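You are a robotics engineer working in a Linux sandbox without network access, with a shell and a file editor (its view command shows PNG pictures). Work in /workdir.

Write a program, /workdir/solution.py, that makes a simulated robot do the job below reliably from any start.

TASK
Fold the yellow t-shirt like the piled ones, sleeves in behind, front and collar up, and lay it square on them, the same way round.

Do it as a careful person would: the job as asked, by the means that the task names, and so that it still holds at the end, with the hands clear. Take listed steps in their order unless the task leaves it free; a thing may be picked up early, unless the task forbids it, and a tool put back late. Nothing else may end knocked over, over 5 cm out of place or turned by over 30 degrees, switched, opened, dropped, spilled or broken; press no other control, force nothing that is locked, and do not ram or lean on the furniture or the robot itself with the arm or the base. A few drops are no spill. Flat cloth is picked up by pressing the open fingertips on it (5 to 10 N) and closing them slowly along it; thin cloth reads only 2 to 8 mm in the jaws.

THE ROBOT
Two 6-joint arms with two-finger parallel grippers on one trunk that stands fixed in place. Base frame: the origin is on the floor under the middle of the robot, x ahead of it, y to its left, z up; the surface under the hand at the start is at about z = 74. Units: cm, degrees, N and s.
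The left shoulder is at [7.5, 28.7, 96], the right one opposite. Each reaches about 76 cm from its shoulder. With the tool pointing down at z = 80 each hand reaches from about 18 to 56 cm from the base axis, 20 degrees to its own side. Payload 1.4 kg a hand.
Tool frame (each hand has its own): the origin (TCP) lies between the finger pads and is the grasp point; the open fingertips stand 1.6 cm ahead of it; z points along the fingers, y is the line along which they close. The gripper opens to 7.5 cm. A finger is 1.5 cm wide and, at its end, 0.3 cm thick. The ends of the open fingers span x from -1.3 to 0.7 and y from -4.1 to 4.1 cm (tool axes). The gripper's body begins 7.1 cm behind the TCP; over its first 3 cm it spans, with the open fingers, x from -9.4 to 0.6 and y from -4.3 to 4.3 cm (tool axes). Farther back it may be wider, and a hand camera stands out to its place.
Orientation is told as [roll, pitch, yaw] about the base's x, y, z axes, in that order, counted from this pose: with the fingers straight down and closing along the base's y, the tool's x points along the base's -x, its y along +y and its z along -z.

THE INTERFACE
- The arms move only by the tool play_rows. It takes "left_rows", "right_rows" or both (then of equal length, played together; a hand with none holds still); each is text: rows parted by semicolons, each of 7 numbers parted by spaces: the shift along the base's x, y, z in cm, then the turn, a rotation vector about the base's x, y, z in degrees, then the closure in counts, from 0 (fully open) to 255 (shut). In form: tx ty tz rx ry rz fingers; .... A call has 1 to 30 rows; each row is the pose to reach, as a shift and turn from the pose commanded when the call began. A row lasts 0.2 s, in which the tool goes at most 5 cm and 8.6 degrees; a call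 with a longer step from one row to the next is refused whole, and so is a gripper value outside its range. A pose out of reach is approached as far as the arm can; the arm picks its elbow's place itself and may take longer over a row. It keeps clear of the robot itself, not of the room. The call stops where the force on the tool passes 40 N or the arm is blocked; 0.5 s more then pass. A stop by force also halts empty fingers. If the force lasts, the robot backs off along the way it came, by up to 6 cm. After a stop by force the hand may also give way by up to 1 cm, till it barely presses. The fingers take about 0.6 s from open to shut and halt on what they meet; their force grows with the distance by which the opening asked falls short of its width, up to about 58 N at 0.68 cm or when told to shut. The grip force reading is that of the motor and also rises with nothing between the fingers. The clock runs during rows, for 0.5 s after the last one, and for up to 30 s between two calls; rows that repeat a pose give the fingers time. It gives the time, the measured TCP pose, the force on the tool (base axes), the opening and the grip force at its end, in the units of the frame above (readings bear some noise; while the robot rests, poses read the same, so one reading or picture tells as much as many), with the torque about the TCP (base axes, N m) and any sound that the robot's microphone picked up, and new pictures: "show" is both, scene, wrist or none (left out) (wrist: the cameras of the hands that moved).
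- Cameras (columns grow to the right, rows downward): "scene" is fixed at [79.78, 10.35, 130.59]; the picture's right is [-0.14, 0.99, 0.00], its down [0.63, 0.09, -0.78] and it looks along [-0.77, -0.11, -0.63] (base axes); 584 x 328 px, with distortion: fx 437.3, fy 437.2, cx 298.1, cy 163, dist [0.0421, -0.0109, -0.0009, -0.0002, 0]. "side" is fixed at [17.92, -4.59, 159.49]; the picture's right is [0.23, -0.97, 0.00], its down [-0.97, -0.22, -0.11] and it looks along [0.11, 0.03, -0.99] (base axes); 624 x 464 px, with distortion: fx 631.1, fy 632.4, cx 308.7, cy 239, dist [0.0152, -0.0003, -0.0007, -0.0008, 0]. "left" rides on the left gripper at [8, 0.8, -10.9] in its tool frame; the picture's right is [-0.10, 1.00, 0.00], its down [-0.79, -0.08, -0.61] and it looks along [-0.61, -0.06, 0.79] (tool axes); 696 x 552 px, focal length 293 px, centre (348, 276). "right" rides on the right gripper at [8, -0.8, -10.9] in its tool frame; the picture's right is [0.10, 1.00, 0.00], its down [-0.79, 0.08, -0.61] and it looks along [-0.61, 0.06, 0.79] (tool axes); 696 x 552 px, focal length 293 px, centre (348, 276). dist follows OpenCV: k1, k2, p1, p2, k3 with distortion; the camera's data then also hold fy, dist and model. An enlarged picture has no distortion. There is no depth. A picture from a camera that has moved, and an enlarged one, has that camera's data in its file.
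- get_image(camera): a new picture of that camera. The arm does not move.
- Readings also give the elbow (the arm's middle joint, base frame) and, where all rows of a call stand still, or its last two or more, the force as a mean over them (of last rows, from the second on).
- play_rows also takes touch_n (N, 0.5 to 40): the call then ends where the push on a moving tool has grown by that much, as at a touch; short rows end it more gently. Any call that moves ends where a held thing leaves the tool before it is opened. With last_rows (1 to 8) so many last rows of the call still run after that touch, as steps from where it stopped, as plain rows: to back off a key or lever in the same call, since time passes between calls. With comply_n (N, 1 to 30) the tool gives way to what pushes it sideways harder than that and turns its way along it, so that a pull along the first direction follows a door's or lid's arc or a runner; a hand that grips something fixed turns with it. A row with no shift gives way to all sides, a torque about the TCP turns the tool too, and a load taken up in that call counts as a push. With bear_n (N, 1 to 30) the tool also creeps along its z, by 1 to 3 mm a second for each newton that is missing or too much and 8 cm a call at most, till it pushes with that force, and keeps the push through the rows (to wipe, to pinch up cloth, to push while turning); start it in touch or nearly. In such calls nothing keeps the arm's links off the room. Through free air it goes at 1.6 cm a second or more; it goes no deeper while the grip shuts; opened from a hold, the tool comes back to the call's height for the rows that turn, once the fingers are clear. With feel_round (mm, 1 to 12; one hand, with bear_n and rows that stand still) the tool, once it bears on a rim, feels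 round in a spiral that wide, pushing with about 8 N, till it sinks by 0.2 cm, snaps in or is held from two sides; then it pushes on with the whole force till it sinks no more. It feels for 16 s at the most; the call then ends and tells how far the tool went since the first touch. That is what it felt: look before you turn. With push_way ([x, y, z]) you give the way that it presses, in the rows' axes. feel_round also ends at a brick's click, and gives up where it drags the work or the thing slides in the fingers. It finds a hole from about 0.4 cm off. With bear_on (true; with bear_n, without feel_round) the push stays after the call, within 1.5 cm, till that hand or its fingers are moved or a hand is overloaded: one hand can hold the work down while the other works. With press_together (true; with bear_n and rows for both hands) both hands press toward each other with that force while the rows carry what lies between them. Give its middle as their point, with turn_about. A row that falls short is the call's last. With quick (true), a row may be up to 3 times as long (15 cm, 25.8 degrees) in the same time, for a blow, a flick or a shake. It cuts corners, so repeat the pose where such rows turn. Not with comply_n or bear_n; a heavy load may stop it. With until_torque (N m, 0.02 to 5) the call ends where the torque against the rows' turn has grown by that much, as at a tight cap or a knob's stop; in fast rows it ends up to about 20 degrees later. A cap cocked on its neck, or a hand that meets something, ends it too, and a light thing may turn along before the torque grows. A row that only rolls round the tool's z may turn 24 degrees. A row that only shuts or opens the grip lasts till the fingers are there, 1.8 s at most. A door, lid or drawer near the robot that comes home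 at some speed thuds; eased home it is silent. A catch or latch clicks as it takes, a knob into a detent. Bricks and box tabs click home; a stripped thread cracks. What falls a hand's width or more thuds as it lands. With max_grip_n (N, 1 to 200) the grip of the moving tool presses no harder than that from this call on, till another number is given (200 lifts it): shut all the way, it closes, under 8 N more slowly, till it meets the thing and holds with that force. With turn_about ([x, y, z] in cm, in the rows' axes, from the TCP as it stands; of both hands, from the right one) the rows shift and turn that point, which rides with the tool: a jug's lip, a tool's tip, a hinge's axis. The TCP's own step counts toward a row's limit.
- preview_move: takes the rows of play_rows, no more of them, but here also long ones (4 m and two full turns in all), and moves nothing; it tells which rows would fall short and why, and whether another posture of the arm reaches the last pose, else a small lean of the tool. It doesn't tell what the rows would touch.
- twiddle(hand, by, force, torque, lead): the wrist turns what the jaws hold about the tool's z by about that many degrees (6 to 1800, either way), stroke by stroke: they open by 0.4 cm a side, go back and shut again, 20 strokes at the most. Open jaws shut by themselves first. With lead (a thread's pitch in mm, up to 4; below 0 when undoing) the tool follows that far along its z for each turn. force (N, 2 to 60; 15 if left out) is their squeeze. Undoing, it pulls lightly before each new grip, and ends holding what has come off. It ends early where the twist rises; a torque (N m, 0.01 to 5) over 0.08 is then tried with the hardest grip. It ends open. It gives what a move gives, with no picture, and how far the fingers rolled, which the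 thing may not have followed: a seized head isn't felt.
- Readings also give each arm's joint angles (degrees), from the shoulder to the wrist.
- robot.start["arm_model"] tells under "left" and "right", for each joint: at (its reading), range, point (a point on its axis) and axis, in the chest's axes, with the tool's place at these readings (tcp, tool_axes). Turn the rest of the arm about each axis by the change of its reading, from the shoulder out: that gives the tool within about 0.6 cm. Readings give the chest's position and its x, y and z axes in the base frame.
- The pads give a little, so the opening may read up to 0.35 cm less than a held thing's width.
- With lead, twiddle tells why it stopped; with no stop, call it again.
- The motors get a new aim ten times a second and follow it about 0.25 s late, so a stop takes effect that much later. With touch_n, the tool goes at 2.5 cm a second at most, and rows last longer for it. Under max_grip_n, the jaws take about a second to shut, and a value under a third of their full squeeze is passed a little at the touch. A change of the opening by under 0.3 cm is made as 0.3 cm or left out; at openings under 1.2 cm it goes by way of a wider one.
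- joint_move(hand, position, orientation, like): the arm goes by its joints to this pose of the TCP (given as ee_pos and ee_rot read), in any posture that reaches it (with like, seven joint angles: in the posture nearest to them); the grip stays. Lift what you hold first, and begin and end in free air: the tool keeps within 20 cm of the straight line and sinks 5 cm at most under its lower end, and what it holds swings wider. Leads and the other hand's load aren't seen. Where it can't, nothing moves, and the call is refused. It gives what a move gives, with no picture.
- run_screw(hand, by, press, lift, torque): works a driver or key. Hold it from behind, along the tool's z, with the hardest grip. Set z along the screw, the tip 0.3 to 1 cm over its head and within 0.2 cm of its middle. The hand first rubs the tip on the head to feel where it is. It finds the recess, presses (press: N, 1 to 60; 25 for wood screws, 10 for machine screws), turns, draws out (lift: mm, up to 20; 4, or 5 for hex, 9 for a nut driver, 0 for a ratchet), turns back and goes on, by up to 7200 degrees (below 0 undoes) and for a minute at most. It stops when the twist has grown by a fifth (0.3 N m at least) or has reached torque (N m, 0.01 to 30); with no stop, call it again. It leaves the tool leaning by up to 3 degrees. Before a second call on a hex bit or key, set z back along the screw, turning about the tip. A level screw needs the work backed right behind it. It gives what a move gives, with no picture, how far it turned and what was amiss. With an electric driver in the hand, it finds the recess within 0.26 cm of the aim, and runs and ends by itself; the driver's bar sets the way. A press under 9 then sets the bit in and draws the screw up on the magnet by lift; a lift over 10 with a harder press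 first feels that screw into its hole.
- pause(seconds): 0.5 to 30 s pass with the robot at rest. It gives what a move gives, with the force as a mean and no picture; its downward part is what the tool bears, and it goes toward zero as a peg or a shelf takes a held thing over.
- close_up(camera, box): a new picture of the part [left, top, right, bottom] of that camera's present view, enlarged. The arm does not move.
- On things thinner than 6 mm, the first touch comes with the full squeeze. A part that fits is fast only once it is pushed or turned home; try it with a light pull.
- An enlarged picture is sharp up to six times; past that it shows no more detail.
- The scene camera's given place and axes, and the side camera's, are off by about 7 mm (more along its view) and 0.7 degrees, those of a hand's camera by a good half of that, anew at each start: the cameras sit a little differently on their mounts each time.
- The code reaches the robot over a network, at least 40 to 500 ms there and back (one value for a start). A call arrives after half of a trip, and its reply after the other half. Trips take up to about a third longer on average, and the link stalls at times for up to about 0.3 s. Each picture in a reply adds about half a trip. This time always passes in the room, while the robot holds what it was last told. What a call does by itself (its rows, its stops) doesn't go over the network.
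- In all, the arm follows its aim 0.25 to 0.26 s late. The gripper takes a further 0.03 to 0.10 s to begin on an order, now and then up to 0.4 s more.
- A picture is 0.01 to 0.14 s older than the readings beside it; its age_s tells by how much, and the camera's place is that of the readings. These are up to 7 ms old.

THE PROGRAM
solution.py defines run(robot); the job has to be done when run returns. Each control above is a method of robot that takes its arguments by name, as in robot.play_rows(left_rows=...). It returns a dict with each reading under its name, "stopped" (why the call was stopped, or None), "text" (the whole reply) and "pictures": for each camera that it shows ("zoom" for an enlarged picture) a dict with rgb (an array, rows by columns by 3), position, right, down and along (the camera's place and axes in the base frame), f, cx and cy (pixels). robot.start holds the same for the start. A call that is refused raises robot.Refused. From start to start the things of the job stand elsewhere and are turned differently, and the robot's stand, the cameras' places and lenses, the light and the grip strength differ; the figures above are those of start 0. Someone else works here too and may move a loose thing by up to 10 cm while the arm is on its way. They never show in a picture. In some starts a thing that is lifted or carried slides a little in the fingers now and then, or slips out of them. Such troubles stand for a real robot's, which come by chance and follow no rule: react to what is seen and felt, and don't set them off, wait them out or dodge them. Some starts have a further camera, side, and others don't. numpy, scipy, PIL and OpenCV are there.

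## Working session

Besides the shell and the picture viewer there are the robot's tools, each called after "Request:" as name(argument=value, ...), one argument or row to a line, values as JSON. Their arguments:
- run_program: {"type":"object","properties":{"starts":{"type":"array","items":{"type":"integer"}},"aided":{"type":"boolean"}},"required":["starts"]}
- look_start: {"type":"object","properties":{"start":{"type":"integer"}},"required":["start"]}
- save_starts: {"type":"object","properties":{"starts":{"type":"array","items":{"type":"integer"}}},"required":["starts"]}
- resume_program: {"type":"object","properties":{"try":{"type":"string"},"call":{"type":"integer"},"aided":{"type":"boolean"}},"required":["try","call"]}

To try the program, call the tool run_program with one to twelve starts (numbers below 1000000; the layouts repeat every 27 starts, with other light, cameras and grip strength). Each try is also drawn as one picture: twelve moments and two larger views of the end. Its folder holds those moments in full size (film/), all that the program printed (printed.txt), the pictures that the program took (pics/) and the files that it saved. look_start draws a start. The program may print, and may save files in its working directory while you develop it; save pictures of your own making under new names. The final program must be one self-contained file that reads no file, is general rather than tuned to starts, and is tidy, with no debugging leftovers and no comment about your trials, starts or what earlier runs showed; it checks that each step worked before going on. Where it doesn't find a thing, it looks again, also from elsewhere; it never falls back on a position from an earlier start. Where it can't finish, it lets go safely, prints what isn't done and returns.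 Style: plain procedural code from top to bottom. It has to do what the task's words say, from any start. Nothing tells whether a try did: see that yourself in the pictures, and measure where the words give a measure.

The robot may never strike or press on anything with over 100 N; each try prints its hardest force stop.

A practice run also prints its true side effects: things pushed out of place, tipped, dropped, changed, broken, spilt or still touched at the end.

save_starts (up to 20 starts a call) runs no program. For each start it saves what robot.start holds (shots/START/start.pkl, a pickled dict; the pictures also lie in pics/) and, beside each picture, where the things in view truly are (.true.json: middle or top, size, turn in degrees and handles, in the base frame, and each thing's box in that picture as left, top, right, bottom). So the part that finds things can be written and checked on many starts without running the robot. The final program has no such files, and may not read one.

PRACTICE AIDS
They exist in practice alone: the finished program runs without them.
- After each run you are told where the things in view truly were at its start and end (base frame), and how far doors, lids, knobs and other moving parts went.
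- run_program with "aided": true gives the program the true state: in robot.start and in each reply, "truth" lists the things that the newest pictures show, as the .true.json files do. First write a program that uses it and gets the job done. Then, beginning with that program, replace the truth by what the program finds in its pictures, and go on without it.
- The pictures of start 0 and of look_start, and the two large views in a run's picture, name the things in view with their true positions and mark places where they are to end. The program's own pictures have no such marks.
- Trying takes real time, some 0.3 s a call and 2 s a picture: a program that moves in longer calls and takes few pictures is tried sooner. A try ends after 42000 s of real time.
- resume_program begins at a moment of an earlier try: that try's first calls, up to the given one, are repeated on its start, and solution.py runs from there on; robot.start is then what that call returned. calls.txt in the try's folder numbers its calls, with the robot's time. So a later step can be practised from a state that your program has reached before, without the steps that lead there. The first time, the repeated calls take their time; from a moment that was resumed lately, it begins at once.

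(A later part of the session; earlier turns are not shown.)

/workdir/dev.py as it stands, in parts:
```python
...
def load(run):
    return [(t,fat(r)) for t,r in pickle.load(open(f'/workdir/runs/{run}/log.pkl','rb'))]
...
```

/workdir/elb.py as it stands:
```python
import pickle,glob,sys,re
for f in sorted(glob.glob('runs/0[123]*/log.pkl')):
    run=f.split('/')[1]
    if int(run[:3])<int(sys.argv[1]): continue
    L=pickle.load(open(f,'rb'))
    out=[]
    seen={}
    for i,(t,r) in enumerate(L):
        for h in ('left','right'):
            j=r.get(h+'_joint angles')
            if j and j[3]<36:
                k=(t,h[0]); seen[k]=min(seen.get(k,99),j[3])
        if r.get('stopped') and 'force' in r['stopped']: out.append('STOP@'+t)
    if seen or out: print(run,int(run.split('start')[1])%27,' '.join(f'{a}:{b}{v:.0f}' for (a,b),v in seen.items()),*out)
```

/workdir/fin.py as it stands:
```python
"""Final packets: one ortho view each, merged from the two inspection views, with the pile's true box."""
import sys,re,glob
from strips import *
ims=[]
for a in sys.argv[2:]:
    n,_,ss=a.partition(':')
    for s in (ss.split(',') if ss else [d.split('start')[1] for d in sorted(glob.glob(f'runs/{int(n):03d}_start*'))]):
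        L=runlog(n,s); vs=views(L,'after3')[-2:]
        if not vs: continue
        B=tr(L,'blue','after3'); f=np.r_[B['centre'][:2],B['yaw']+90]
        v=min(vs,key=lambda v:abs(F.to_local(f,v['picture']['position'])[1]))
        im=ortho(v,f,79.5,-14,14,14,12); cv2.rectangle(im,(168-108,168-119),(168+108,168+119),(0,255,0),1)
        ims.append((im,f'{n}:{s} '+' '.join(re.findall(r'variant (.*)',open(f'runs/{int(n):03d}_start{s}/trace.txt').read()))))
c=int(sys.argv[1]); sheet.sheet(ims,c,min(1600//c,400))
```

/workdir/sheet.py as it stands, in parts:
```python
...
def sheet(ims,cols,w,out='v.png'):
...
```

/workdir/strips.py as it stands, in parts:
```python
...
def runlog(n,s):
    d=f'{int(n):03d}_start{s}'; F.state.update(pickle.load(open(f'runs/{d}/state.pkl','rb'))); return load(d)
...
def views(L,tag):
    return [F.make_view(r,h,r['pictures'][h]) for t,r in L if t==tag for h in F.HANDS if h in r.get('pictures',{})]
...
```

Request:
run_program(
  starts=[1198,1225,1195,1213,1204,1197,1201,1194,1207,1209,1211,1192],
  aided=true,
)

```text
start 1198: the program ran to its end; ended at 104 s after 59 calls; force stops 1, the hardest at 50 N; side effects: none; picture: runs/034_start1198/film.png
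truly, at the start (base frame, cm): yellow t-shirt middle [53.3, 0.3, 74.2], its own corners (two of the hem, then the upper outer ends) [[32.7, 15.2, 74.2], [32.9, -14.9, 74.2], [63.5, -22.6, 74.3], [63.2, 23.4, 74.3]], the middle of its top edge [71.3, 0.4, 74.2], 100% lying open; folded blue t-shirt middle [36.1, -40.7, 77.0], turned -90.0 degrees; folded red t-shirt middle [36.6, -40.2, 75.0], turned -93.0 degrees; washing basket middle [56.8, 44.8, 77.5], turned -90.0 degrees
truly, at the end (base frame, cm): yellow t-shirt middle [44.2, -3.0, 74.5], its own corners (two of the hem, then the upper outer ends) [[23.6, 8.7, 74.3], [24.7, -9.7, 74.2], [54.3, -0.5, 74.1], [54.3, 16.8, 74.2]], the middle of its top edge [61.8, -5.9, 74.2], 76% lying open; folded blue t-shirt middle [36.1, -40.7, 77.0], turned -90.0 degrees; folded red t-shirt middle [36.6, -40.2, 75.0], turned -93.0 degrees; washing basket middle [56.8, 44.8, 77.5], turned -90.0 degrees
Not done: a hand didn't get down to the cloth, so the job is left undone.

start 1225: the program ran to its end; ended at 232 s after 129 calls; force stops 0; side effects: none; picture: runs/034_start1225/film.png
truly, at the start (base frame, cm): yellow t-shirt middle [53.3, 0.3, 74.2], its own corners (two of the hem, then the upper outer ends) [[32.7, 15.2, 74.2], [32.9, -14.9, 74.2], [63.5, -22.6, 74.3], [63.2, 23.4, 74.3]], the middle of its top edge [71.3, 0.4, 74.2], 100% lying open; folded blue t-shirt middle [36.1, -40.7, 77.0], turned -90.0 degrees; folded red t-shirt middle [36.6, -40.2, 75.0], turned -93.0 degrees
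truly, at the end (base frame, cm): yellow t-shirt middle [35.9, -40.5, 79.5], its own corners (two of the hem, then the upper outer ends) [[44.1, -41.3, 78.5], [40.3, -48.4, 79.3], [42.6, -37.6, 79.9], [40.0, -44.3, 80.1]], the middle of its top edge [45.9, -40.7, 78.6], 27% lying open; folded blue t-shirt middle [36.3, -40.6, 77.0], turned -92.0 degrees; folded red t-shirt middle [36.9, -40.5, 75.0], turned -95.0 degrees; washing basket middle [56.8, 44.8, 77.5], turned -90.0 degrees
The folded t-shirt measures 19.7 by 18.9 cm; its edges are up to 1.3 cm off the pile's.

start 1195: the program ran to its end; ended at 246 s after 128 calls; force stops 0; side effects: none; picture: runs/034_start1195/film.png
truly, at the start (base frame, cm): yellow t-shirt middle [46.0, 0.3, 74.2], its own corners (two of the hem, then the upper outer ends) [[24.8, 14.4, 74.2], [26.2, -15.7, 74.2], [57.1, -22.2, 74.3], [55.0, 23.8, 74.3]], the middle of its top edge [64.0, 1.2, 74.2], 100% lying open; folded blue t-shirt middle [40.0, -42.8, 77.0], turned -81.0 degrees; folded red t-shirt middle [40.5, -41.8, 75.0], turned -83.0 degrees
truly, at the end (base frame, cm): yellow t-shirt middle [39.5, -43.2, 79.5], its own corners (two of the hem, then the upper outer ends) [[47.1, -39.3, 78.5], [46.9, -47.7, 79.9], [44.2, -44.5, 80.7], [45.5, -43.6, 79.0]], the middle of its top edge [48.8, -42.6, 78.2], 28% lying open; folded blue t-shirt middle [40.0, -43.7, 77.0], turned -87.0 degrees; folded red t-shirt middle [40.7, -42.4, 75.0], turned -86.0 degrees; washing basket middle [56.8, 39.8, 77.5], turned -90.0 degrees
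The folded t-shirt measures 19.3 by 20.8 cm; its edges are up to 2.2 cm off the pile's.

start 1213: the program ran to its end; ended at 207 s after 115 calls; force stops 0; side effects: none; picture: runs/034_start1213/film.png
truly, at the start (base frame, cm): yellow t-shirt middle [42.8, 1.7, 74.2], its own corners (two of the hem, then the upper outer ends) [[22.8, 17.4, 74.2], [21.8, -12.7, 74.2], [52.1, -21.6, 74.3], [53.6, 24.4, 74.3]], the middle of its top edge [60.8, 1.1, 74.2], 100% lying open; folded blue t-shirt middle [44.1, -41.9, 77.0], turned -95.0 degrees; folded red t-shirt middle [44.6, -41.4, 75.0], turned -98.0 degrees; washing basket middle [51.8, 44.8, 77.5], turned -90.0 degrees
truly, at the end (base frame, cm): yellow t-shirt middle [43.4, -42.1, 79.6], its own corners (two of the hem, then the upper outer ends) [[50.1, -40.8, 78.4], [50.4, -46.4, 79.1], [48.2, -44.1, 81.2], [49.7, -42.9, 81.1]], the middle of its top edge [52.9, -44.1, 79.2], 28% lying open; folded blue t-shirt middle [44.3, -42.4, 77.0], turned -99.0 degrees; folded red t-shirt middle [44.9, -42.2, 75.0], turned -102.0 degrees; washing basket middle [51.8, 44.8, 77.5], turned -90.0 degrees
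The folded t-shirt measures 19.5 by 19.1 cm; its edges are up to 1.5 cm off the pile's.

start 1204: the program ran to its end; ended at 194 s after 114 calls; force stops 0; side effects: none; picture: runs/034_start1204/film.png
truly, at the start (base frame, cm): yellow t-shirt middle [40.1, 10.1, 74.2], its own corners (two of the hem, then the upper outer ends) [[18.9, 24.2, 74.2], [20.3, -5.8, 74.2], [51.2, -12.4, 74.3], [49.1, 33.6, 74.3]], the middle of its top edge [58.1, 10.9, 74.2], 100% lying open; folded blue t-shirt middle [27.8, -30.3, 77.0], turned -69.0 degrees; folded red t-shirt middle [28.0, -29.2, 75.0], turned -71.0 degrees; washing basket middle [46.8, 49.8, 77.5], turned -90.0 degrees
truly, at the end (base frame, cm): yellow t-shirt middle [31.4, -30.0, 79.5], its own corners (two of the hem, then the upper outer ends) [[35.1, -25.9, 79.1], [37.5, -31.3, 78.4], [36.2, -27.6, 78.5], [38.1, -30.3, 79.4]], the middle of its top edge [41.1, -26.5, 77.1], 30% lying open; folded blue t-shirt middle [31.4, -30.3, 77.0], turned -69.0 degrees; folded red t-shirt middle [31.6, -29.3, 75.0], turned -71.0 degrees; washing basket middle [46.8, 49.8, 77.5], turned -90.0 degrees
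The folded t-shirt measures 19.9 by 19.1 cm; its edges are up to 1.4 cm off the pile's.

start 1197: the program ran to its end; ended at 205 s after 116 calls; force stops 0; side effects: none; picture: runs/034_start1197/film.png
truly, at the start (base frame, cm): yellow t-shirt middle [40.1, 7.8, 74.2], its own corners (two of the hem, then the upper outer ends) [[19.1, 22.2, 74.2], [20.1, -7.9, 74.2], [50.9, -14.8, 74.3], [49.4, 31.2, 74.3]], the middle of its top edge [58.1, 8.4, 74.2], 100% lying open; folded blue t-shirt middle [40.6, -34.9, 77.0], turned -85.0 degrees; folded red t-shirt middle [41.2, -34.1, 75.0], turned -87.0 degrees
truly, at the end (base frame, cm): yellow t-shirt middle [39.0, -34.2, 79.8], its own corners (two of the hem, then the upper outer ends) [[42.5, -33.1, 78.7], [43.7, -34.7, 78.2], [43.1, -29.4, 78.2], [46.1, -37.7, 79.3]], the middle of its top edge [50.1, -33.6, 78.2], 27% lying open; folded blue t-shirt middle [40.6, -34.6, 77.0], turned -85.0 degrees; folded red t-shirt middle [41.2, -34.4, 75.0], turned -88.0 degrees; washing basket middle [51.8, 49.8, 77.5], turned -90.0 degrees
The folded t-shirt measures 20.7 by 17.0 cm; its edges are up to 1.0 cm off the pile's.

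start 1201: the program ran to its end; ended at 229 s after 115 calls; force stops 0; side effects: none; picture: runs/034_start1201/film.png
truly, at the start (base frame, cm): yellow t-shirt middle [41.1, 5.0, 74.2], its own corners (two of the hem, then the upper outer ends) [[20.5, 20.0, 74.2], [20.7, -10.2, 74.2], [51.3, -18.0, 74.3], [51.0, 28.1, 74.3]], the middle of its top edge [59.1, 5.1, 74.2], 100% lying open; washing basket middle [46.8, 49.8, 77.5], turned -90.0 degrees; folded blue t-shirt middle [25.2, -32.8, 77.0], turned -84.0 degrees; folded red t-shirt middle [25.8, -32.0, 75.0], turned -87.0 degrees
truly, at the end (base frame, cm): yellow t-shirt middle [29.5, -33.0, 79.7], its own corners (two of the hem, then the upper outer ends) [[36.4, -29.9, 78.3], [37.1, -34.5, 78.6], [34.1, -31.5, 79.6], [36.6, -34.5, 79.9]], the middle of its top edge [39.2, -33.5, 77.5], 27% lying open; folded blue t-shirt middle [28.7, -32.9, 77.0], turned -84.0 degrees; folded red t-shirt middle [29.2, -32.1, 75.0], turned -87.0 degrees; washing basket middle [46.8, 49.8, 77.5], turned -90.0 degrees
The folded t-shirt measures 18.8 by 18.4 cm; its edges are up to 1.5 cm off the pile's.

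start 1194: the program ran to its end; ended at 213 s after 116 calls; force stops 0; side effects: none; picture: runs/034_start1194/film.png
truly, at the start (base frame, cm): yellow t-shirt middle [38.2, 2.5, 74.2], its own corners (two of the hem, then the upper outer ends) [[18.4, 18.5, 74.2], [17.0, -11.6, 74.2], [47.1, -21.0, 74.3], [49.4, 25.0, 74.3]], the middle of its top edge [56.2, 1.6, 74.2], 100% lying open; folded blue t-shirt middle [39.5, -39.1, 77.0], turned -89.0 degrees; folded red t-shirt middle [40.2, -38.6, 75.0], turned -92.0 degrees; washing basket middle [51.8, 44.8, 77.5], turned -90.0 degrees
truly, at the end (base frame, cm): yellow t-shirt middle [39.1, -39.1, 79.6], its own corners (two of the hem, then the upper outer ends) [[44.6, -36.9, 78.6], [45.8, -43.7, 78.4], [42.9, -39.4, 78.8], [45.3, -41.7, 79.5]], the middle of its top edge [49.6, -40.1, 78.1], 29% lying open; folded blue t-shirt middle [39.6, -39.5, 77.0], turned -94.0 degrees; folded red t-shirt middle [40.4, -38.9, 75.0], turned -95.0 degrees; washing basket middle [51.8, 44.8, 77.5], turned -90.0 degrees
The folded t-shirt measures 20.0 by 18.3 cm; its edges are up to 1.2 cm off the pile's.

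start 1207: the program ran to its end; ended at 211 s after 120 calls; force stops 0; side effects: none; picture: runs/034_start1207/film.png
truly, at the start (base frame, cm): yellow t-shirt middle [41.2, 10.0, 74.2], its own corners (two of the hem, then the upper outer ends) [[18.0, 20.5, 74.2], [24.2, -9.0, 74.2], [55.8, -10.4, 74.3], [46.3, 34.6, 74.3]], the middle of its top edge [58.8, 13.7, 74.2], 100% lying open; folded blue t-shirt middle [32.9, -33.1, 77.0], turned -52.0 degrees; folded red t-shirt middle [32.8, -32.9, 75.0], turned -55.0 degrees; washing basket middle [46.8, 49.8, 77.5], turned -90.0 degrees
truly, at the end (base frame, cm): yellow t-shirt middle [34.4, -32.4, 79.4], its own corners (two of the hem, then the upper outer ends) [[37.5, -24.8, 78.4], [44.3, -33.4, 78.7], [37.2, -29.2, 79.4], [40.2, -30.7, 79.0]], the middle of its top edge [42.8, -26.4, 78.1], 30% lying open; folded blue t-shirt middle [35.2, -33.3, 77.0], turned -52.0 degrees; folded red t-shirt middle [35.1, -33.1, 75.0], turned -55.0 degrees; washing basket middle [46.8, 49.8, 77.5], turned -90.0 degrees
The folded t-shirt measures 19.7 by 20.5 cm; its edges are up to 2.4 cm off the pile's.

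start 1209: the program ran to its end; ended at 239 s after 136 calls; force stops 0; side effects: none; picture: runs/034_start1209/film.png
truly, at the start (base frame, cm): yellow t-shirt middle [42.0, -1.2, 74.2], its own corners (two of the hem, then the upper outer ends) [[18.6, 9.0, 74.2], [25.3, -20.4, 74.2], [56.9, -21.4, 74.3], [46.7, 23.5, 74.3]], the middle of its top edge [59.5, 2.8, 74.2], 100% lying open; folded blue t-shirt middle [40.1, -42.6, 77.0], turned -119.0 degrees; folded red t-shirt middle [40.3, -42.3, 75.0], turned -121.0 degrees
truly, at the end (base frame, cm): yellow t-shirt middle [40.8, -40.7, 79.5], its own corners (two of the hem, then the upper outer ends) [[47.0, -45.1, 78.6], [44.7, -46.3, 78.4], [41.6, -42.6, 80.1], [46.6, -45.0, 78.9]], the middle of its top edge [48.1, -47.8, 78.2], 28% lying open; folded blue t-shirt middle [39.4, -43.5, 77.0], turned -132.0 degrees; folded red t-shirt middle [39.7, -42.5, 75.0], turned -135.0 degrees; washing basket middle [51.8, 39.8, 77.5], turned -90.0 degrees
The folded t-shirt measures 19.2 by 18.1 cm; its edges are up to 3.6 cm off the pile's.
Not done: the t-shirt doesn't lie square on the pile.

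start 1211: the program ran to its end; ended at 166 s after 96 calls; force stops 0; side effects: none; picture: runs/034_start1211/film.png
truly, at the start (base frame, cm): yellow t-shirt middle [43.9, 8.2, 74.2], its own corners (two of the hem, then the upper outer ends) [[22.3, 21.7, 74.2], [24.6, -8.3, 74.2], [55.7, -13.9, 74.3], [52.2, 32.0, 74.3]], the middle of its top edge [61.8, 9.6, 74.2], 100% lying open; folded blue t-shirt middle [40.2, -34.3, 77.0], turned -80.0 degrees; folded red t-shirt middle [40.7, -33.4, 75.0], turned -83.0 degrees; washing basket middle [51.8, 49.8, 77.5], turned -90.0 degrees
truly, at the end (base frame, cm): yellow t-shirt middle [39.4, -34.1, 79.7], its own corners (two of the hem, then the upper outer ends) [[47.2, -31.7, 78.5], [46.1, -36.1, 78.2], [43.2, -36.3, 78.6], [45.5, -35.2, 80.1]], the middle of its top edge [48.7, -32.6, 78.2], 28% lying open; folded blue t-shirt middle [40.2, -34.3, 77.0], turned -80.0 degrees; folded red t-shirt middle [40.7, -33.4, 75.0], turned -83.0 degrees; washing basket middle [51.8, 49.8, 77.5], turned -90.0 degrees
The folded t-shirt measures 19.4 by 19.0 cm; its edges are up to 1.7 cm off the pile's.

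start 1192: the program ran to its end; ended at 208 s after 116 calls; force stops 0; side effects: none; picture: runs/034_start1192/film.png
truly, at the start (base frame, cm): yellow t-shirt middle [46.0, 11.1, 74.2], its own corners (two of the hem, then the upper outer ends) [[23.5, 23.0, 74.2], [27.9, -6.8, 74.2], [59.3, -10.2, 74.3], [52.6, 35.3, 74.3]], the middle of its top edge [63.8, 13.7, 74.2], 100% lying open; folded blue t-shirt middle [42.8, -34.1, 77.0], turned -79.0 degrees; folded red t-shirt middle [43.2, -33.1, 75.0], turned -82.0 degrees
truly, at the end (base frame, cm): yellow t-shirt middle [40.8, -33.4, 79.4], its own corners (two of the hem, then the upper outer ends) [[46.3, -28.4, 78.8], [48.4, -34.0, 79.6], [46.1, -31.0, 79.2], [46.2, -36.1, 80.4]], the middle of its top edge [50.7, -32.0, 78.2], 29% lying open; folded blue t-shirt middle [42.4, -33.8, 77.0], turned -82.0 degrees; folded red t-shirt middle [43.1, -32.8, 75.0], turned -83.0 degrees
The folded t-shirt measures 20.1 by 19.3 cm; its edges are up to 1.7 cm off the pile's.
```

```bash
cd /workdir; grep "^stray" runs/034*/trace.txt | awk -F'[/:]' '{printf "%s %s; ", $2, $4} NR%2==0{print ""}'; echo; sed -n '/located \[23/,$p' runs/034_start1198/trace.txt | cut -c1-250 | tail -32; python3 wid.py 34; grep -h "located\|held\|laidmiss\|pilefit\|slid \|^top\|^slide" runs/034_start1209/trace.txt | cut -c1-200; python3 fin.py 4 34
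```

```text
034_start1192 stray left -1 0.08; 034_start1192 stray left 1 0.6; 
034_start1194 stray right -1 0.29; 034_start1194 stray left 1 0.6; 
034_start1195 stray right -1 -0.06; 034_start1195 stray left 1 -0.21; 
034_start1197 stray right -1 -0.05; 034_start1197 stray left 1 0.75; 
034_start1198 stray right -1 -0.21; 034_start1198 stray left 1 -1.05; 
034_start1201 stray right -1 1.04; 034_start1201 stray left 1 -0.27; 
034_start1204 stray left -1 0.29; 034_start1204 stray left 1 0.16; 
034_start1207 stray left -1 -0.21; 034_start1207 stray left 1 0.69; 
034_start1209 stray left -1 0.72; 034_start1209 stray left 1 0.09; 
034_start1211 stray left -1 0.59; 034_start1211 stray left 1 0.38; 
034_start1213 stray right -1 0.37; 034_start1213 stray left 1 -0.26; 
034_start1225 stray right -1 -0.22; 034_start1225 stray left 1 -1.47; 

located [23.14 -7.47  1.18] [-7.07, 30.0] 0.47 other 6.5
grips ('left', 'right') {'left': array([  1.,  -0., -19.]), 'right': array([1., 0., 9.])} [  1.36 -30.35  -4.77] 1.5915580861129777
#51 [hover2] play_rows n=13 t=90.4 real=918
    l tip=[55.01  3.2  81.22] rot=[ -3.1 -26.1  -0.9] F=[-7.8, 3.7, -0.9] gap=4.1 g=0.0
    r tip=[ 27.55 -18.45  87.01] rot=[-0.3  9.6  3.9] F=[4.0, 1.5, -0.5] gap=3.95 g=0.0
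#52 [hover2] pause n=0 t=92.5 real=921
    l tip=[55.12  3.18 81.26] rot=[ -3.1 -26.3  -0.4] F=[-1.15, 0.7, 0.46] gap=4.1 g=0.0
    r tip=[ 27.58 -18.4   86.98] rot=[-0.3  9.5  3.7] F=[3.27, 0.83, -0.31] gap=3.95 g=0.1
#54 [stray2] pause n=0 t=95.1 real=926
    l tip=[55.11  3.19 81.24] rot=[ -3.1 -26.3  -0.4] F=[-0.76, 0.44, 0.67] gap=4.1 g=0.0
    r tip=[ 27.57 -18.4   86.98] rot=[-0.3  9.5  3.7] F=[2.9, 0.48, -0.44] gap=3.95 g=0.0
stray left 1 -1.05
#56 [pinch2] play_rows n=5 t=99.0 real=964 STOP=stopped in row 5 (left hand): the force on the tool passed its limit at 50 N (the readings are from after the stop); the commanded pose is now the mea
    l tip=[58.44  0.62 77.5 ] rot=[ -5.8 -30.4   0.9] F=[-4.0, 2.9, -3.0] gap=4.08 g=0.0
#57 [pinch2] pause n=0 t=100.2 real=966
    l tip=[58.73  0.42 78.15] rot=[ -6.8 -31.8   1.5] F=[6.63, -3.96, -0.59] gap=4.08 g=0.1
    r tip=[ 27.57 -18.43  86.98] rot=[-0.3  9.6  3.7] F=[0.46, -0.15, -0.34] gap=3.95 g=0.1
#58 [open2] play_rows n=6 t=102.0 real=969
    l tip=[58.65  0.13 81.63] rot=[ -7.6 -32.8   1.6] F=[-6.1, 4.3, -0.8] gap=3.5 g=0.1
#59 [open2] play_rows n=5 t=103.7 real=971
    l tip=[57.92  5.36 89.56] rot=[ -7.2 -33.4   2.6] F=[6.1, -3.4, 0.6] gap=3.9 g=0.1
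34:1192 strip [ 15.3  16.0  16.5] margin [  4.3   3.9] final L [  8.6   9.4   9.6   9.2] R [  8.3   8.4   8.7   9.1] W [ 16.9  17.8  18.3  18.3] th 0.64 0.64
34:1194 strip [ 15.9  15.0  15.5] margin [  3.7   4.0] final L [  7.3   8.1   8.8   9.6] R [  8.1   8.0   8.1   8.2] W [ 15.4  16.0  16.9  17.8] th 0.62 0.66
34:1195 strip [ 14.4  14.3  15.1] margin [  3.7   3.8] final L [  7.9   8.8  10.5  10.8] R [  7.9   7.7   8.6   9.4] W [ 15.8  16.4  19.1  20.1] th 0.69 0.61
34:1197 strip [ 15.3  16.0  16.9] margin [  5.1   3.8] final L [  8.1   7.4   8.7   8.4] R [  6.6   6.8   7.2   7.9] W [ 14.7  14.3  15.9  16.3] th 0.65 0.65
34:1201 strip [ 14.9  14.6  15.9] margin [  3.5   3.6] final L [  6.9   6.4   6.9   7.7] R [  8.8   9.1   9.4  10.4] W [ 15.8  15.5  16.3  18.0] th 0.62 0.66
34:1204 strip [ 16.0  16.1  16.6] margin [  4.3   3.9] final L [  9.0   8.8   9.3   9.3] R [  8.0   8.1   8.4   9.0] W [ 17.1  16.9  17.7  18.3] th 0.65 0.63
34:1207 strip [ 15.4  15.6  17.7] margin [  3.7   3.7] final L [ 10.0   9.9  10.4  10.8] R [  6.8   7.8   8.9   9.4] W [ 16.9  17.7  19.3  20.2] th 0.74 0.63
34:1209 strip [ 14.7  15.8  17.5] margin [  4.1   3.6] final L [ 11.1  11.6  11.4  11.5] R [  5.6   5.4   5.3   5.1] W [ 16.7  17.0  16.7  16.7] th 0.61 0.8
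34:1211 strip [ 15.6  15.9  17.0] margin [  3.8   4.0] final L [  8.3   8.6   9.2   9.8] R [  8.1   8.5   8.7   8.8] W [ 16.4  17.1  17.9  18.6] th 0.68 0.65
34:1213 strip [ 14.0  16.6  15.5] margin [  5.0   3.9] final L [  7.6   7.9   8.5   9.0] R [  9.0   9.1   9.5   9.8] W [ 16.6  17.0  18.0  18.9] th 0.65 0.63
34:1225 strip [ 12.8  14.3  15.6] margin [  4.3   3.7] final L [  8.2   8.5   8.6   9.1] R [  7.3   8.6   9.7   9.5] W [ 15.5  17.1  18.2  18.6] th 0.69 0.6
held right 0.31 34.6
held left 0.32 34.1
located [ 23.59 -11.09  11.1 ] [-7.92, 30.0] 0.36 other 6.7
held left 0.34 54.5
held right 0.34 33.7
located [23.61 -9.48 10.36] [-7.74, 7.74] 0.39 other 6.8
pilefit [ 39.68 -41.92 -25.32] 2.57
pilefit [ 39.7  -42.68 -28.42] 0.19
slide [ 39.7  -42.68 -28.42] [ 42.27 -29.93   5.58] -1 true [ 40.1 -42.6  77.  -29. ] [ 40.3 -42.3  75.  -31. ]
pilefit [ 41.85 -30.08  14.04] 0.17
slid [ 2.15 12.59 42.46] true [ 42.3 -30.3  77.   14. ] [ 42.8 -29.9  75.   11. ]
held left 0.61 45.1
held right 0.8 36.8
pilefit [ 43.19 -30.03   6.44] 0.16
laidmiss -2.59 False
laidmiss 0.69 False
slide [ 43.19 -30.03   6.44] [ 41.04 -42.63 -36.03] 1.0 true [ 43.4 -30.   77.    7. ] [ 43.6 -29.7  75.    5. ]
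top [ 42.05 -40.25 -46.73] true [ 40.2 -42.3  77.  -47. ] [ 40.  -41.9  75.  -47. ]
slide [ 42.05 -40.25 -46.73] [ 41.04 -42.63 -36.03] 1.0 true [ 40.2 -42.3  77.  -47. ] [ 40.  -41.9  75.  -47. ]
top [ 40.8  -41.34 -41.29] true [ 39.4 -43.5  77.  -42. ] [ 39.7 -42.5  75.  -45. ]
```

View /workdir/v.png

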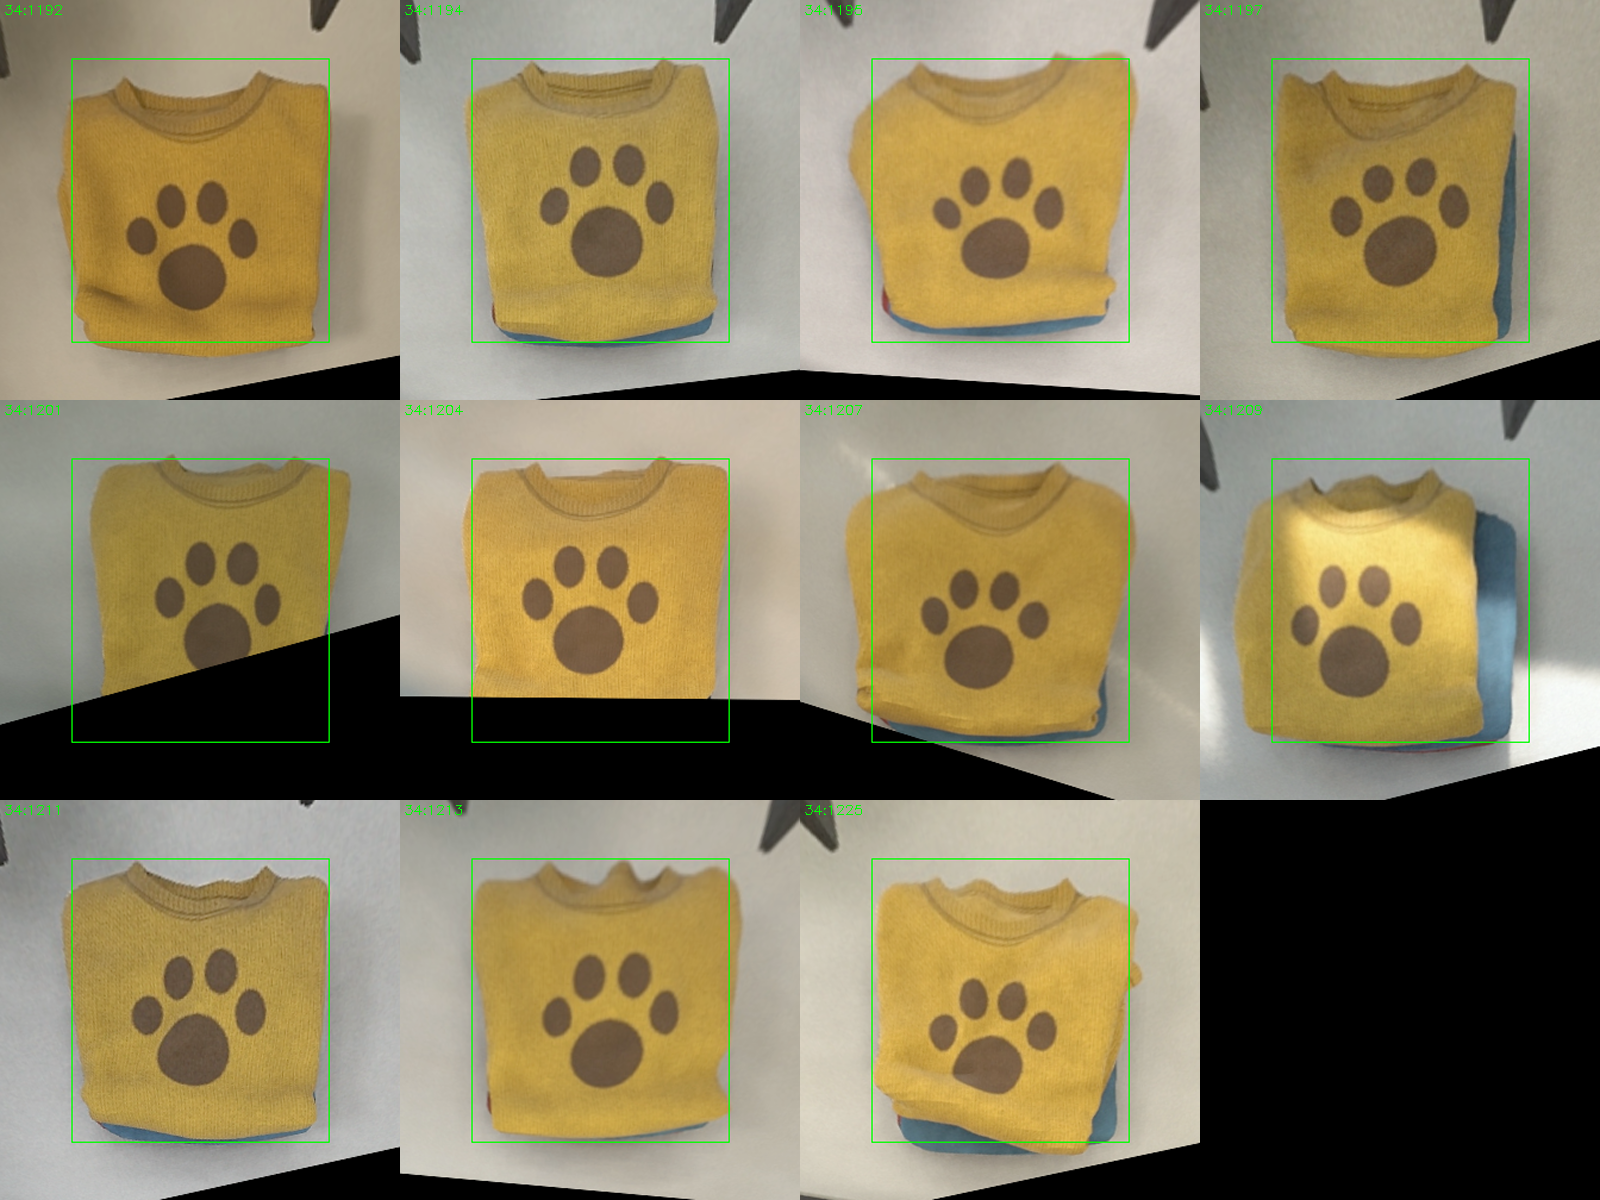

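```bash
cd /workdir; python3 - <<'E'
from strips import *
L=runlog(34,1209); ims=[]
for t in('laid','after3'):
  for v in views(L,t):
    im=v['picture']['rgb'][...,::-1].copy()
    for p in v['shirt'][0].round().astype(int): cv2.circle(im,tuple(p),0,(255,0,255),-1)
    for p in v['shirt'][1].round().astype(int): cv2.circle(im,tuple(p),1,(0,0,255),-1)
    for p in v['pile'][1].round().astype(int): cv2.circle(im,tuple(p),1,(0,255,0),-1)
    ims.append((im,t))
sheet.sheet(ims,2,696)
E
grep -n "laidmiss" -B4 runs/034_start1209/trace.txt | cut -c1-200; grep -h laidmiss runs/03[1-4]*/trace.txt | awk '{printf "%s%s ",$2,substr($3,1,1)}'
```

```text
235-    r tip=[ 36.41 -35.72  80.08] rot=[ 21.6  16.4 -76.7] F=[2.9, -0.3, -1.5] gap=0.75 g=43.1
236-#97 [laid] pause n=0 t=168.3 real=1885
237-    l tip=[ 35.36 -25.89  80.47] rot=[  33.3  -47.8 -110.2] F=[-1.56, 3.58, 2.95] gap=0.61 g=44.4
238-    r tip=[ 36.55 -35.87  80.02] rot=[ 21.8  15.9 -76.7] F=[2.74, -1.23, -1.35] gap=0.75 g=43.0
239:laidmiss -2.59 False
--
260-    r tip=[ 36.15 -33.87  80.06] rot=[ 21.6  16.5 -76.9] F=[2.8, -1.4, -1.5] gap=0.75 g=43.2
261-#104 [laid] pause n=0 t=181.0 real=2290
262-    l tip=[ 35.07 -23.8   80.21] rot=[  33.4  -47.5 -110.1] F=[-2.08, 4.05, 3.51] gap=0.61 g=44.7
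263-    r tip=[ 36.29 -33.99  80.02] rot=[ 21.9  16.1 -76.9] F=[2.6, -1.15, -1.37] gap=0.75 g=43.6
264:laidmiss 0.69 False
0.71F 0.79F 0.74F -0.24F 0.43T -0.16T 0.77F -0.09F 0.02F 0.76F -0.61F -0.14F -0.11F -1.07F -0.18F 0.23F -0.24T -0.35F 0.15F 0.51F 0.5F -0.61F -0.04F 1.21F -0.26F -0.19F -0.96T -0.16F 0.25T 0.2F -0.3F 0.37F 0.6T -0.27T 0.72F -1.43F -0.18F -0.1T 0.09F -1.13F -0.89F -2.59F 0.69F -0.05F -0.21F 0.12F 
```

View /workdir/v.png

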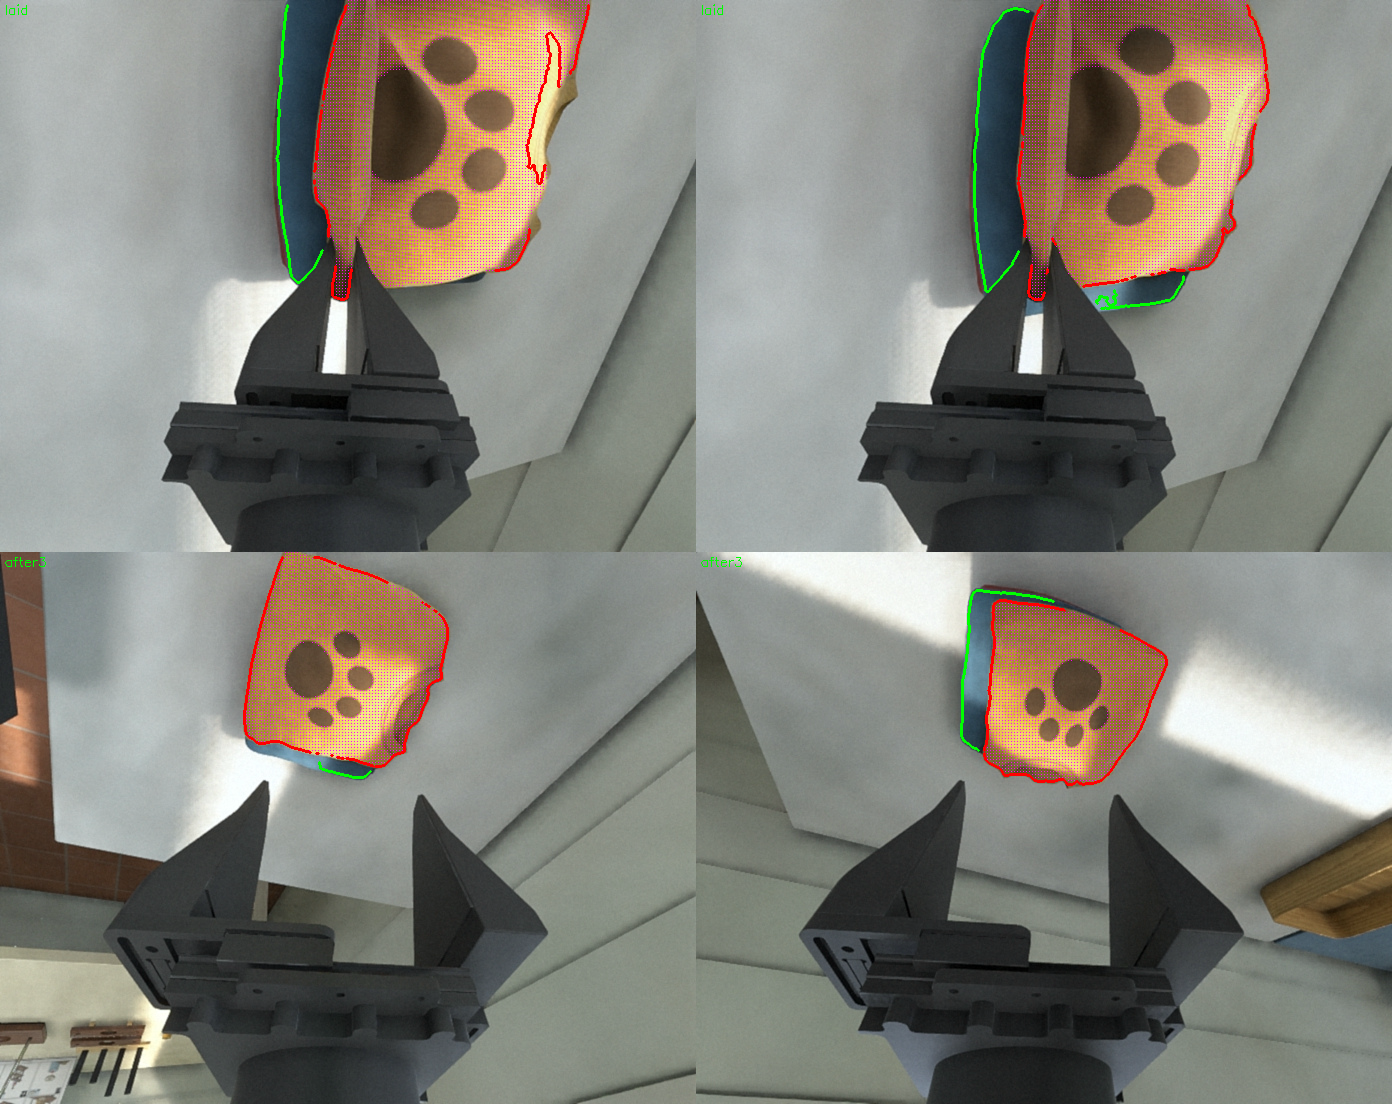

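```bash
cd /workdir; python3 - <<'E'
import pickle
for run in ('034_start1198','034_start1225','032_start1144','032_start1117'):
    L=pickle.load(open(f'runs/{run}/log.pkl','rb')); k=0
    for i,(t,r) in enumerate(L):
        if t in('stray2','pinch2') and not r.get('pictures') and k<5: k+=1; print(run,i,t,r.get('left_joint angles'),r.get('left_ee_pos'),r.get('left_ee_rot'),r.get('left_force'),r.get('left_mean force'))
E
python3 elb.py 32
```

```text
034_start1198 54 stray2 [30.7, 59.9, 0.0, 46.5, 49.0, 100.2, 27.4] [55.07, 1.97, 84.49] [-3.1, -26.3, -0.4] [-0.5, 0.2, 0.5] [-0.76, 0.44, 0.67]
034_start1198 56 pinch2 [31.3, 71.2, 0.0, 33.8, 45.9, 100.6, 27.9] [58.28, -0.61, 81.0] [-5.8, -30.4, 0.9] [-4.0, 2.9, -3.0] None
034_start1198 57 pinch2 [31.3, 68.9, 0.0, 37.3, 43.0, 100.6, 27.9] [58.51, -0.77, 81.71] [-6.8, -31.8, 1.5] [6.6, -4.5, -0.4] [6.63, -3.96, -0.59]
034_start1225 54 stray2 [30.8, 59.8, 0.0, 46.7, 48.3, 100.7, 26.3] [55.31, 1.97, 84.6] [-2.5, -27.1, -1.5] [0.5, 0.3, 0.0] [0.11, -0.1, 1.12]
034_start1225 56 pinch2 [31.9, 73.3, 0.0, 30.5, 45.8, 101.3, 27.4] [58.74, -1.35, 80.78] [-5.6, -31.8, 0.1] [-3.0, 3.1, 28.0] None
034_start1225 57 pinch2 [31.8, 73.8, 0.0, 34.7, 44.5, 101.2, 27.4] [57.58, -0.56, 77.99] [-3.6, -28.8, -0.8] [5.1, -4.1, 0.2] [0.91, -0.52, 0.49]
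034_start1225 58 pinch2 [31.9, 73.2, 0.0, 36.8, 42.8, 101.3, 27.4] [57.57, -0.52, 77.69] [-3.7, -29.1, -0.7] [3.1, -2.4, 9.7] [1.88, -1.57, 7.19]
034_start1225 59 pinch2 [31.9, 74.0, 0.0, 35.4, 41.6, 101.6, 27.5] [58.25, -0.95, 77.76] [-4.5, -30.7, -0.2] [-7.5, 3.7, 6.7] None
032_start1144 51 pinch2 [30.5, 71.3, 0.0, 36.8, 46.0, 99.9, 27.7] [57.42, 0.64, 79.14] [-4.3, -27.3, 0.5] [-4.4, 2.7, 15.5] None
032_start1144 52 pinch2 [30.5, 72.8, 0.0, 37.1, 46.5, 100.0, 27.7] [56.72, 1.11, 77.42] [-2.8, -25.3, -0.1] [3.4, -3.1, 11.3] [0.02, -0.38, 6.9]
032_start1144 53 pinch2 [30.6, 72.8, 0.0, 37.2, 45.4, 100.0, 27.7] [57.09, 0.85, 77.48] [-3.4, -26.2, 0.1] [3.8, -2.7, 10.2] None
032_start1144 54 pinch2 [21.2, 72.7, 0.0, 41.0, 41.6, 71.4, 25.4] [57.4, 2.48, 77.37] [-27.1, -14.7, 3.7] [3.1, -1.3, 0.5] None
032_start1144 55 pinch2 [19.9, 74.2, 0.0, 39.0, 42.0, 66.0, 24.9] [57.51, 2.35, 77.56] [-31.7, -13.0, 3.4] [-0.7, -0.5, 1.2] None
032_start1117 51 pinch2 [30.6, 71.8, 0.0, 37.8, 46.0, 99.7, 27.2] [56.87, 0.89, 78.09] [-3.4, -26.0, -0.5] [-7.3, 3.8, 5.7] None
032_start1117 52 pinch2 [30.6, 72.8, 0.0, 37.3, 46.1, 99.8, 27.2] [56.77, 1.0, 77.37] [-2.9, -25.5, -0.7] [1.7, -1.6, 12.3] [0.04, -0.5, 8.61]
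032_start1117 53 pinch2 [30.6, 72.3, 0.0, 38.4, 44.5, 99.8, 27.2] [56.99, 0.83, 77.46] [-3.5, -26.3, -0.4] [3.8, -1.9, 11.3] None
032_start1117 54 pinch2 [21.1, 72.7, 0.0, 41.1, 40.6, 70.4, 25.0] [57.62, 2.26, 77.52] [-28.2, -15.3, 3.3] [-7.2, 3.7, 1.0] None
032_start1117 55 pinch2 [19.7, 74.7, 0.0, 39.0, 42.1, 64.5, 24.3] [57.21, 2.37, 77.22] [-32.6, -12.3, 2.7] [7.1, -2.6, -0.1] None
032_start1117 10 pinch1:r35
032_start1119 12 pinch1:r35
032_start1126 19 pinch2:l35
032_start1132 25 pinch2:l35
033_start1144 10 pinch2:l35
034_start1192 4 pinch1:l34 way1_2:l33 way2_1:l35
034_start1195 7 pinch2:l36
034_start1198 10 pinch1:r36 pinch2:l34 open2:l36 STOP@pinch2
034_start1204 16 way1_2:l36
034_start1209 21 pinch1:l29 pinch2:l35
034_start1211 23 pinch1:l32 way1_2:l35 way2_1:l36
034_start1213 25 pinch2:l35
034_start1225 10 pinch1:r36 pinch2:l30
```

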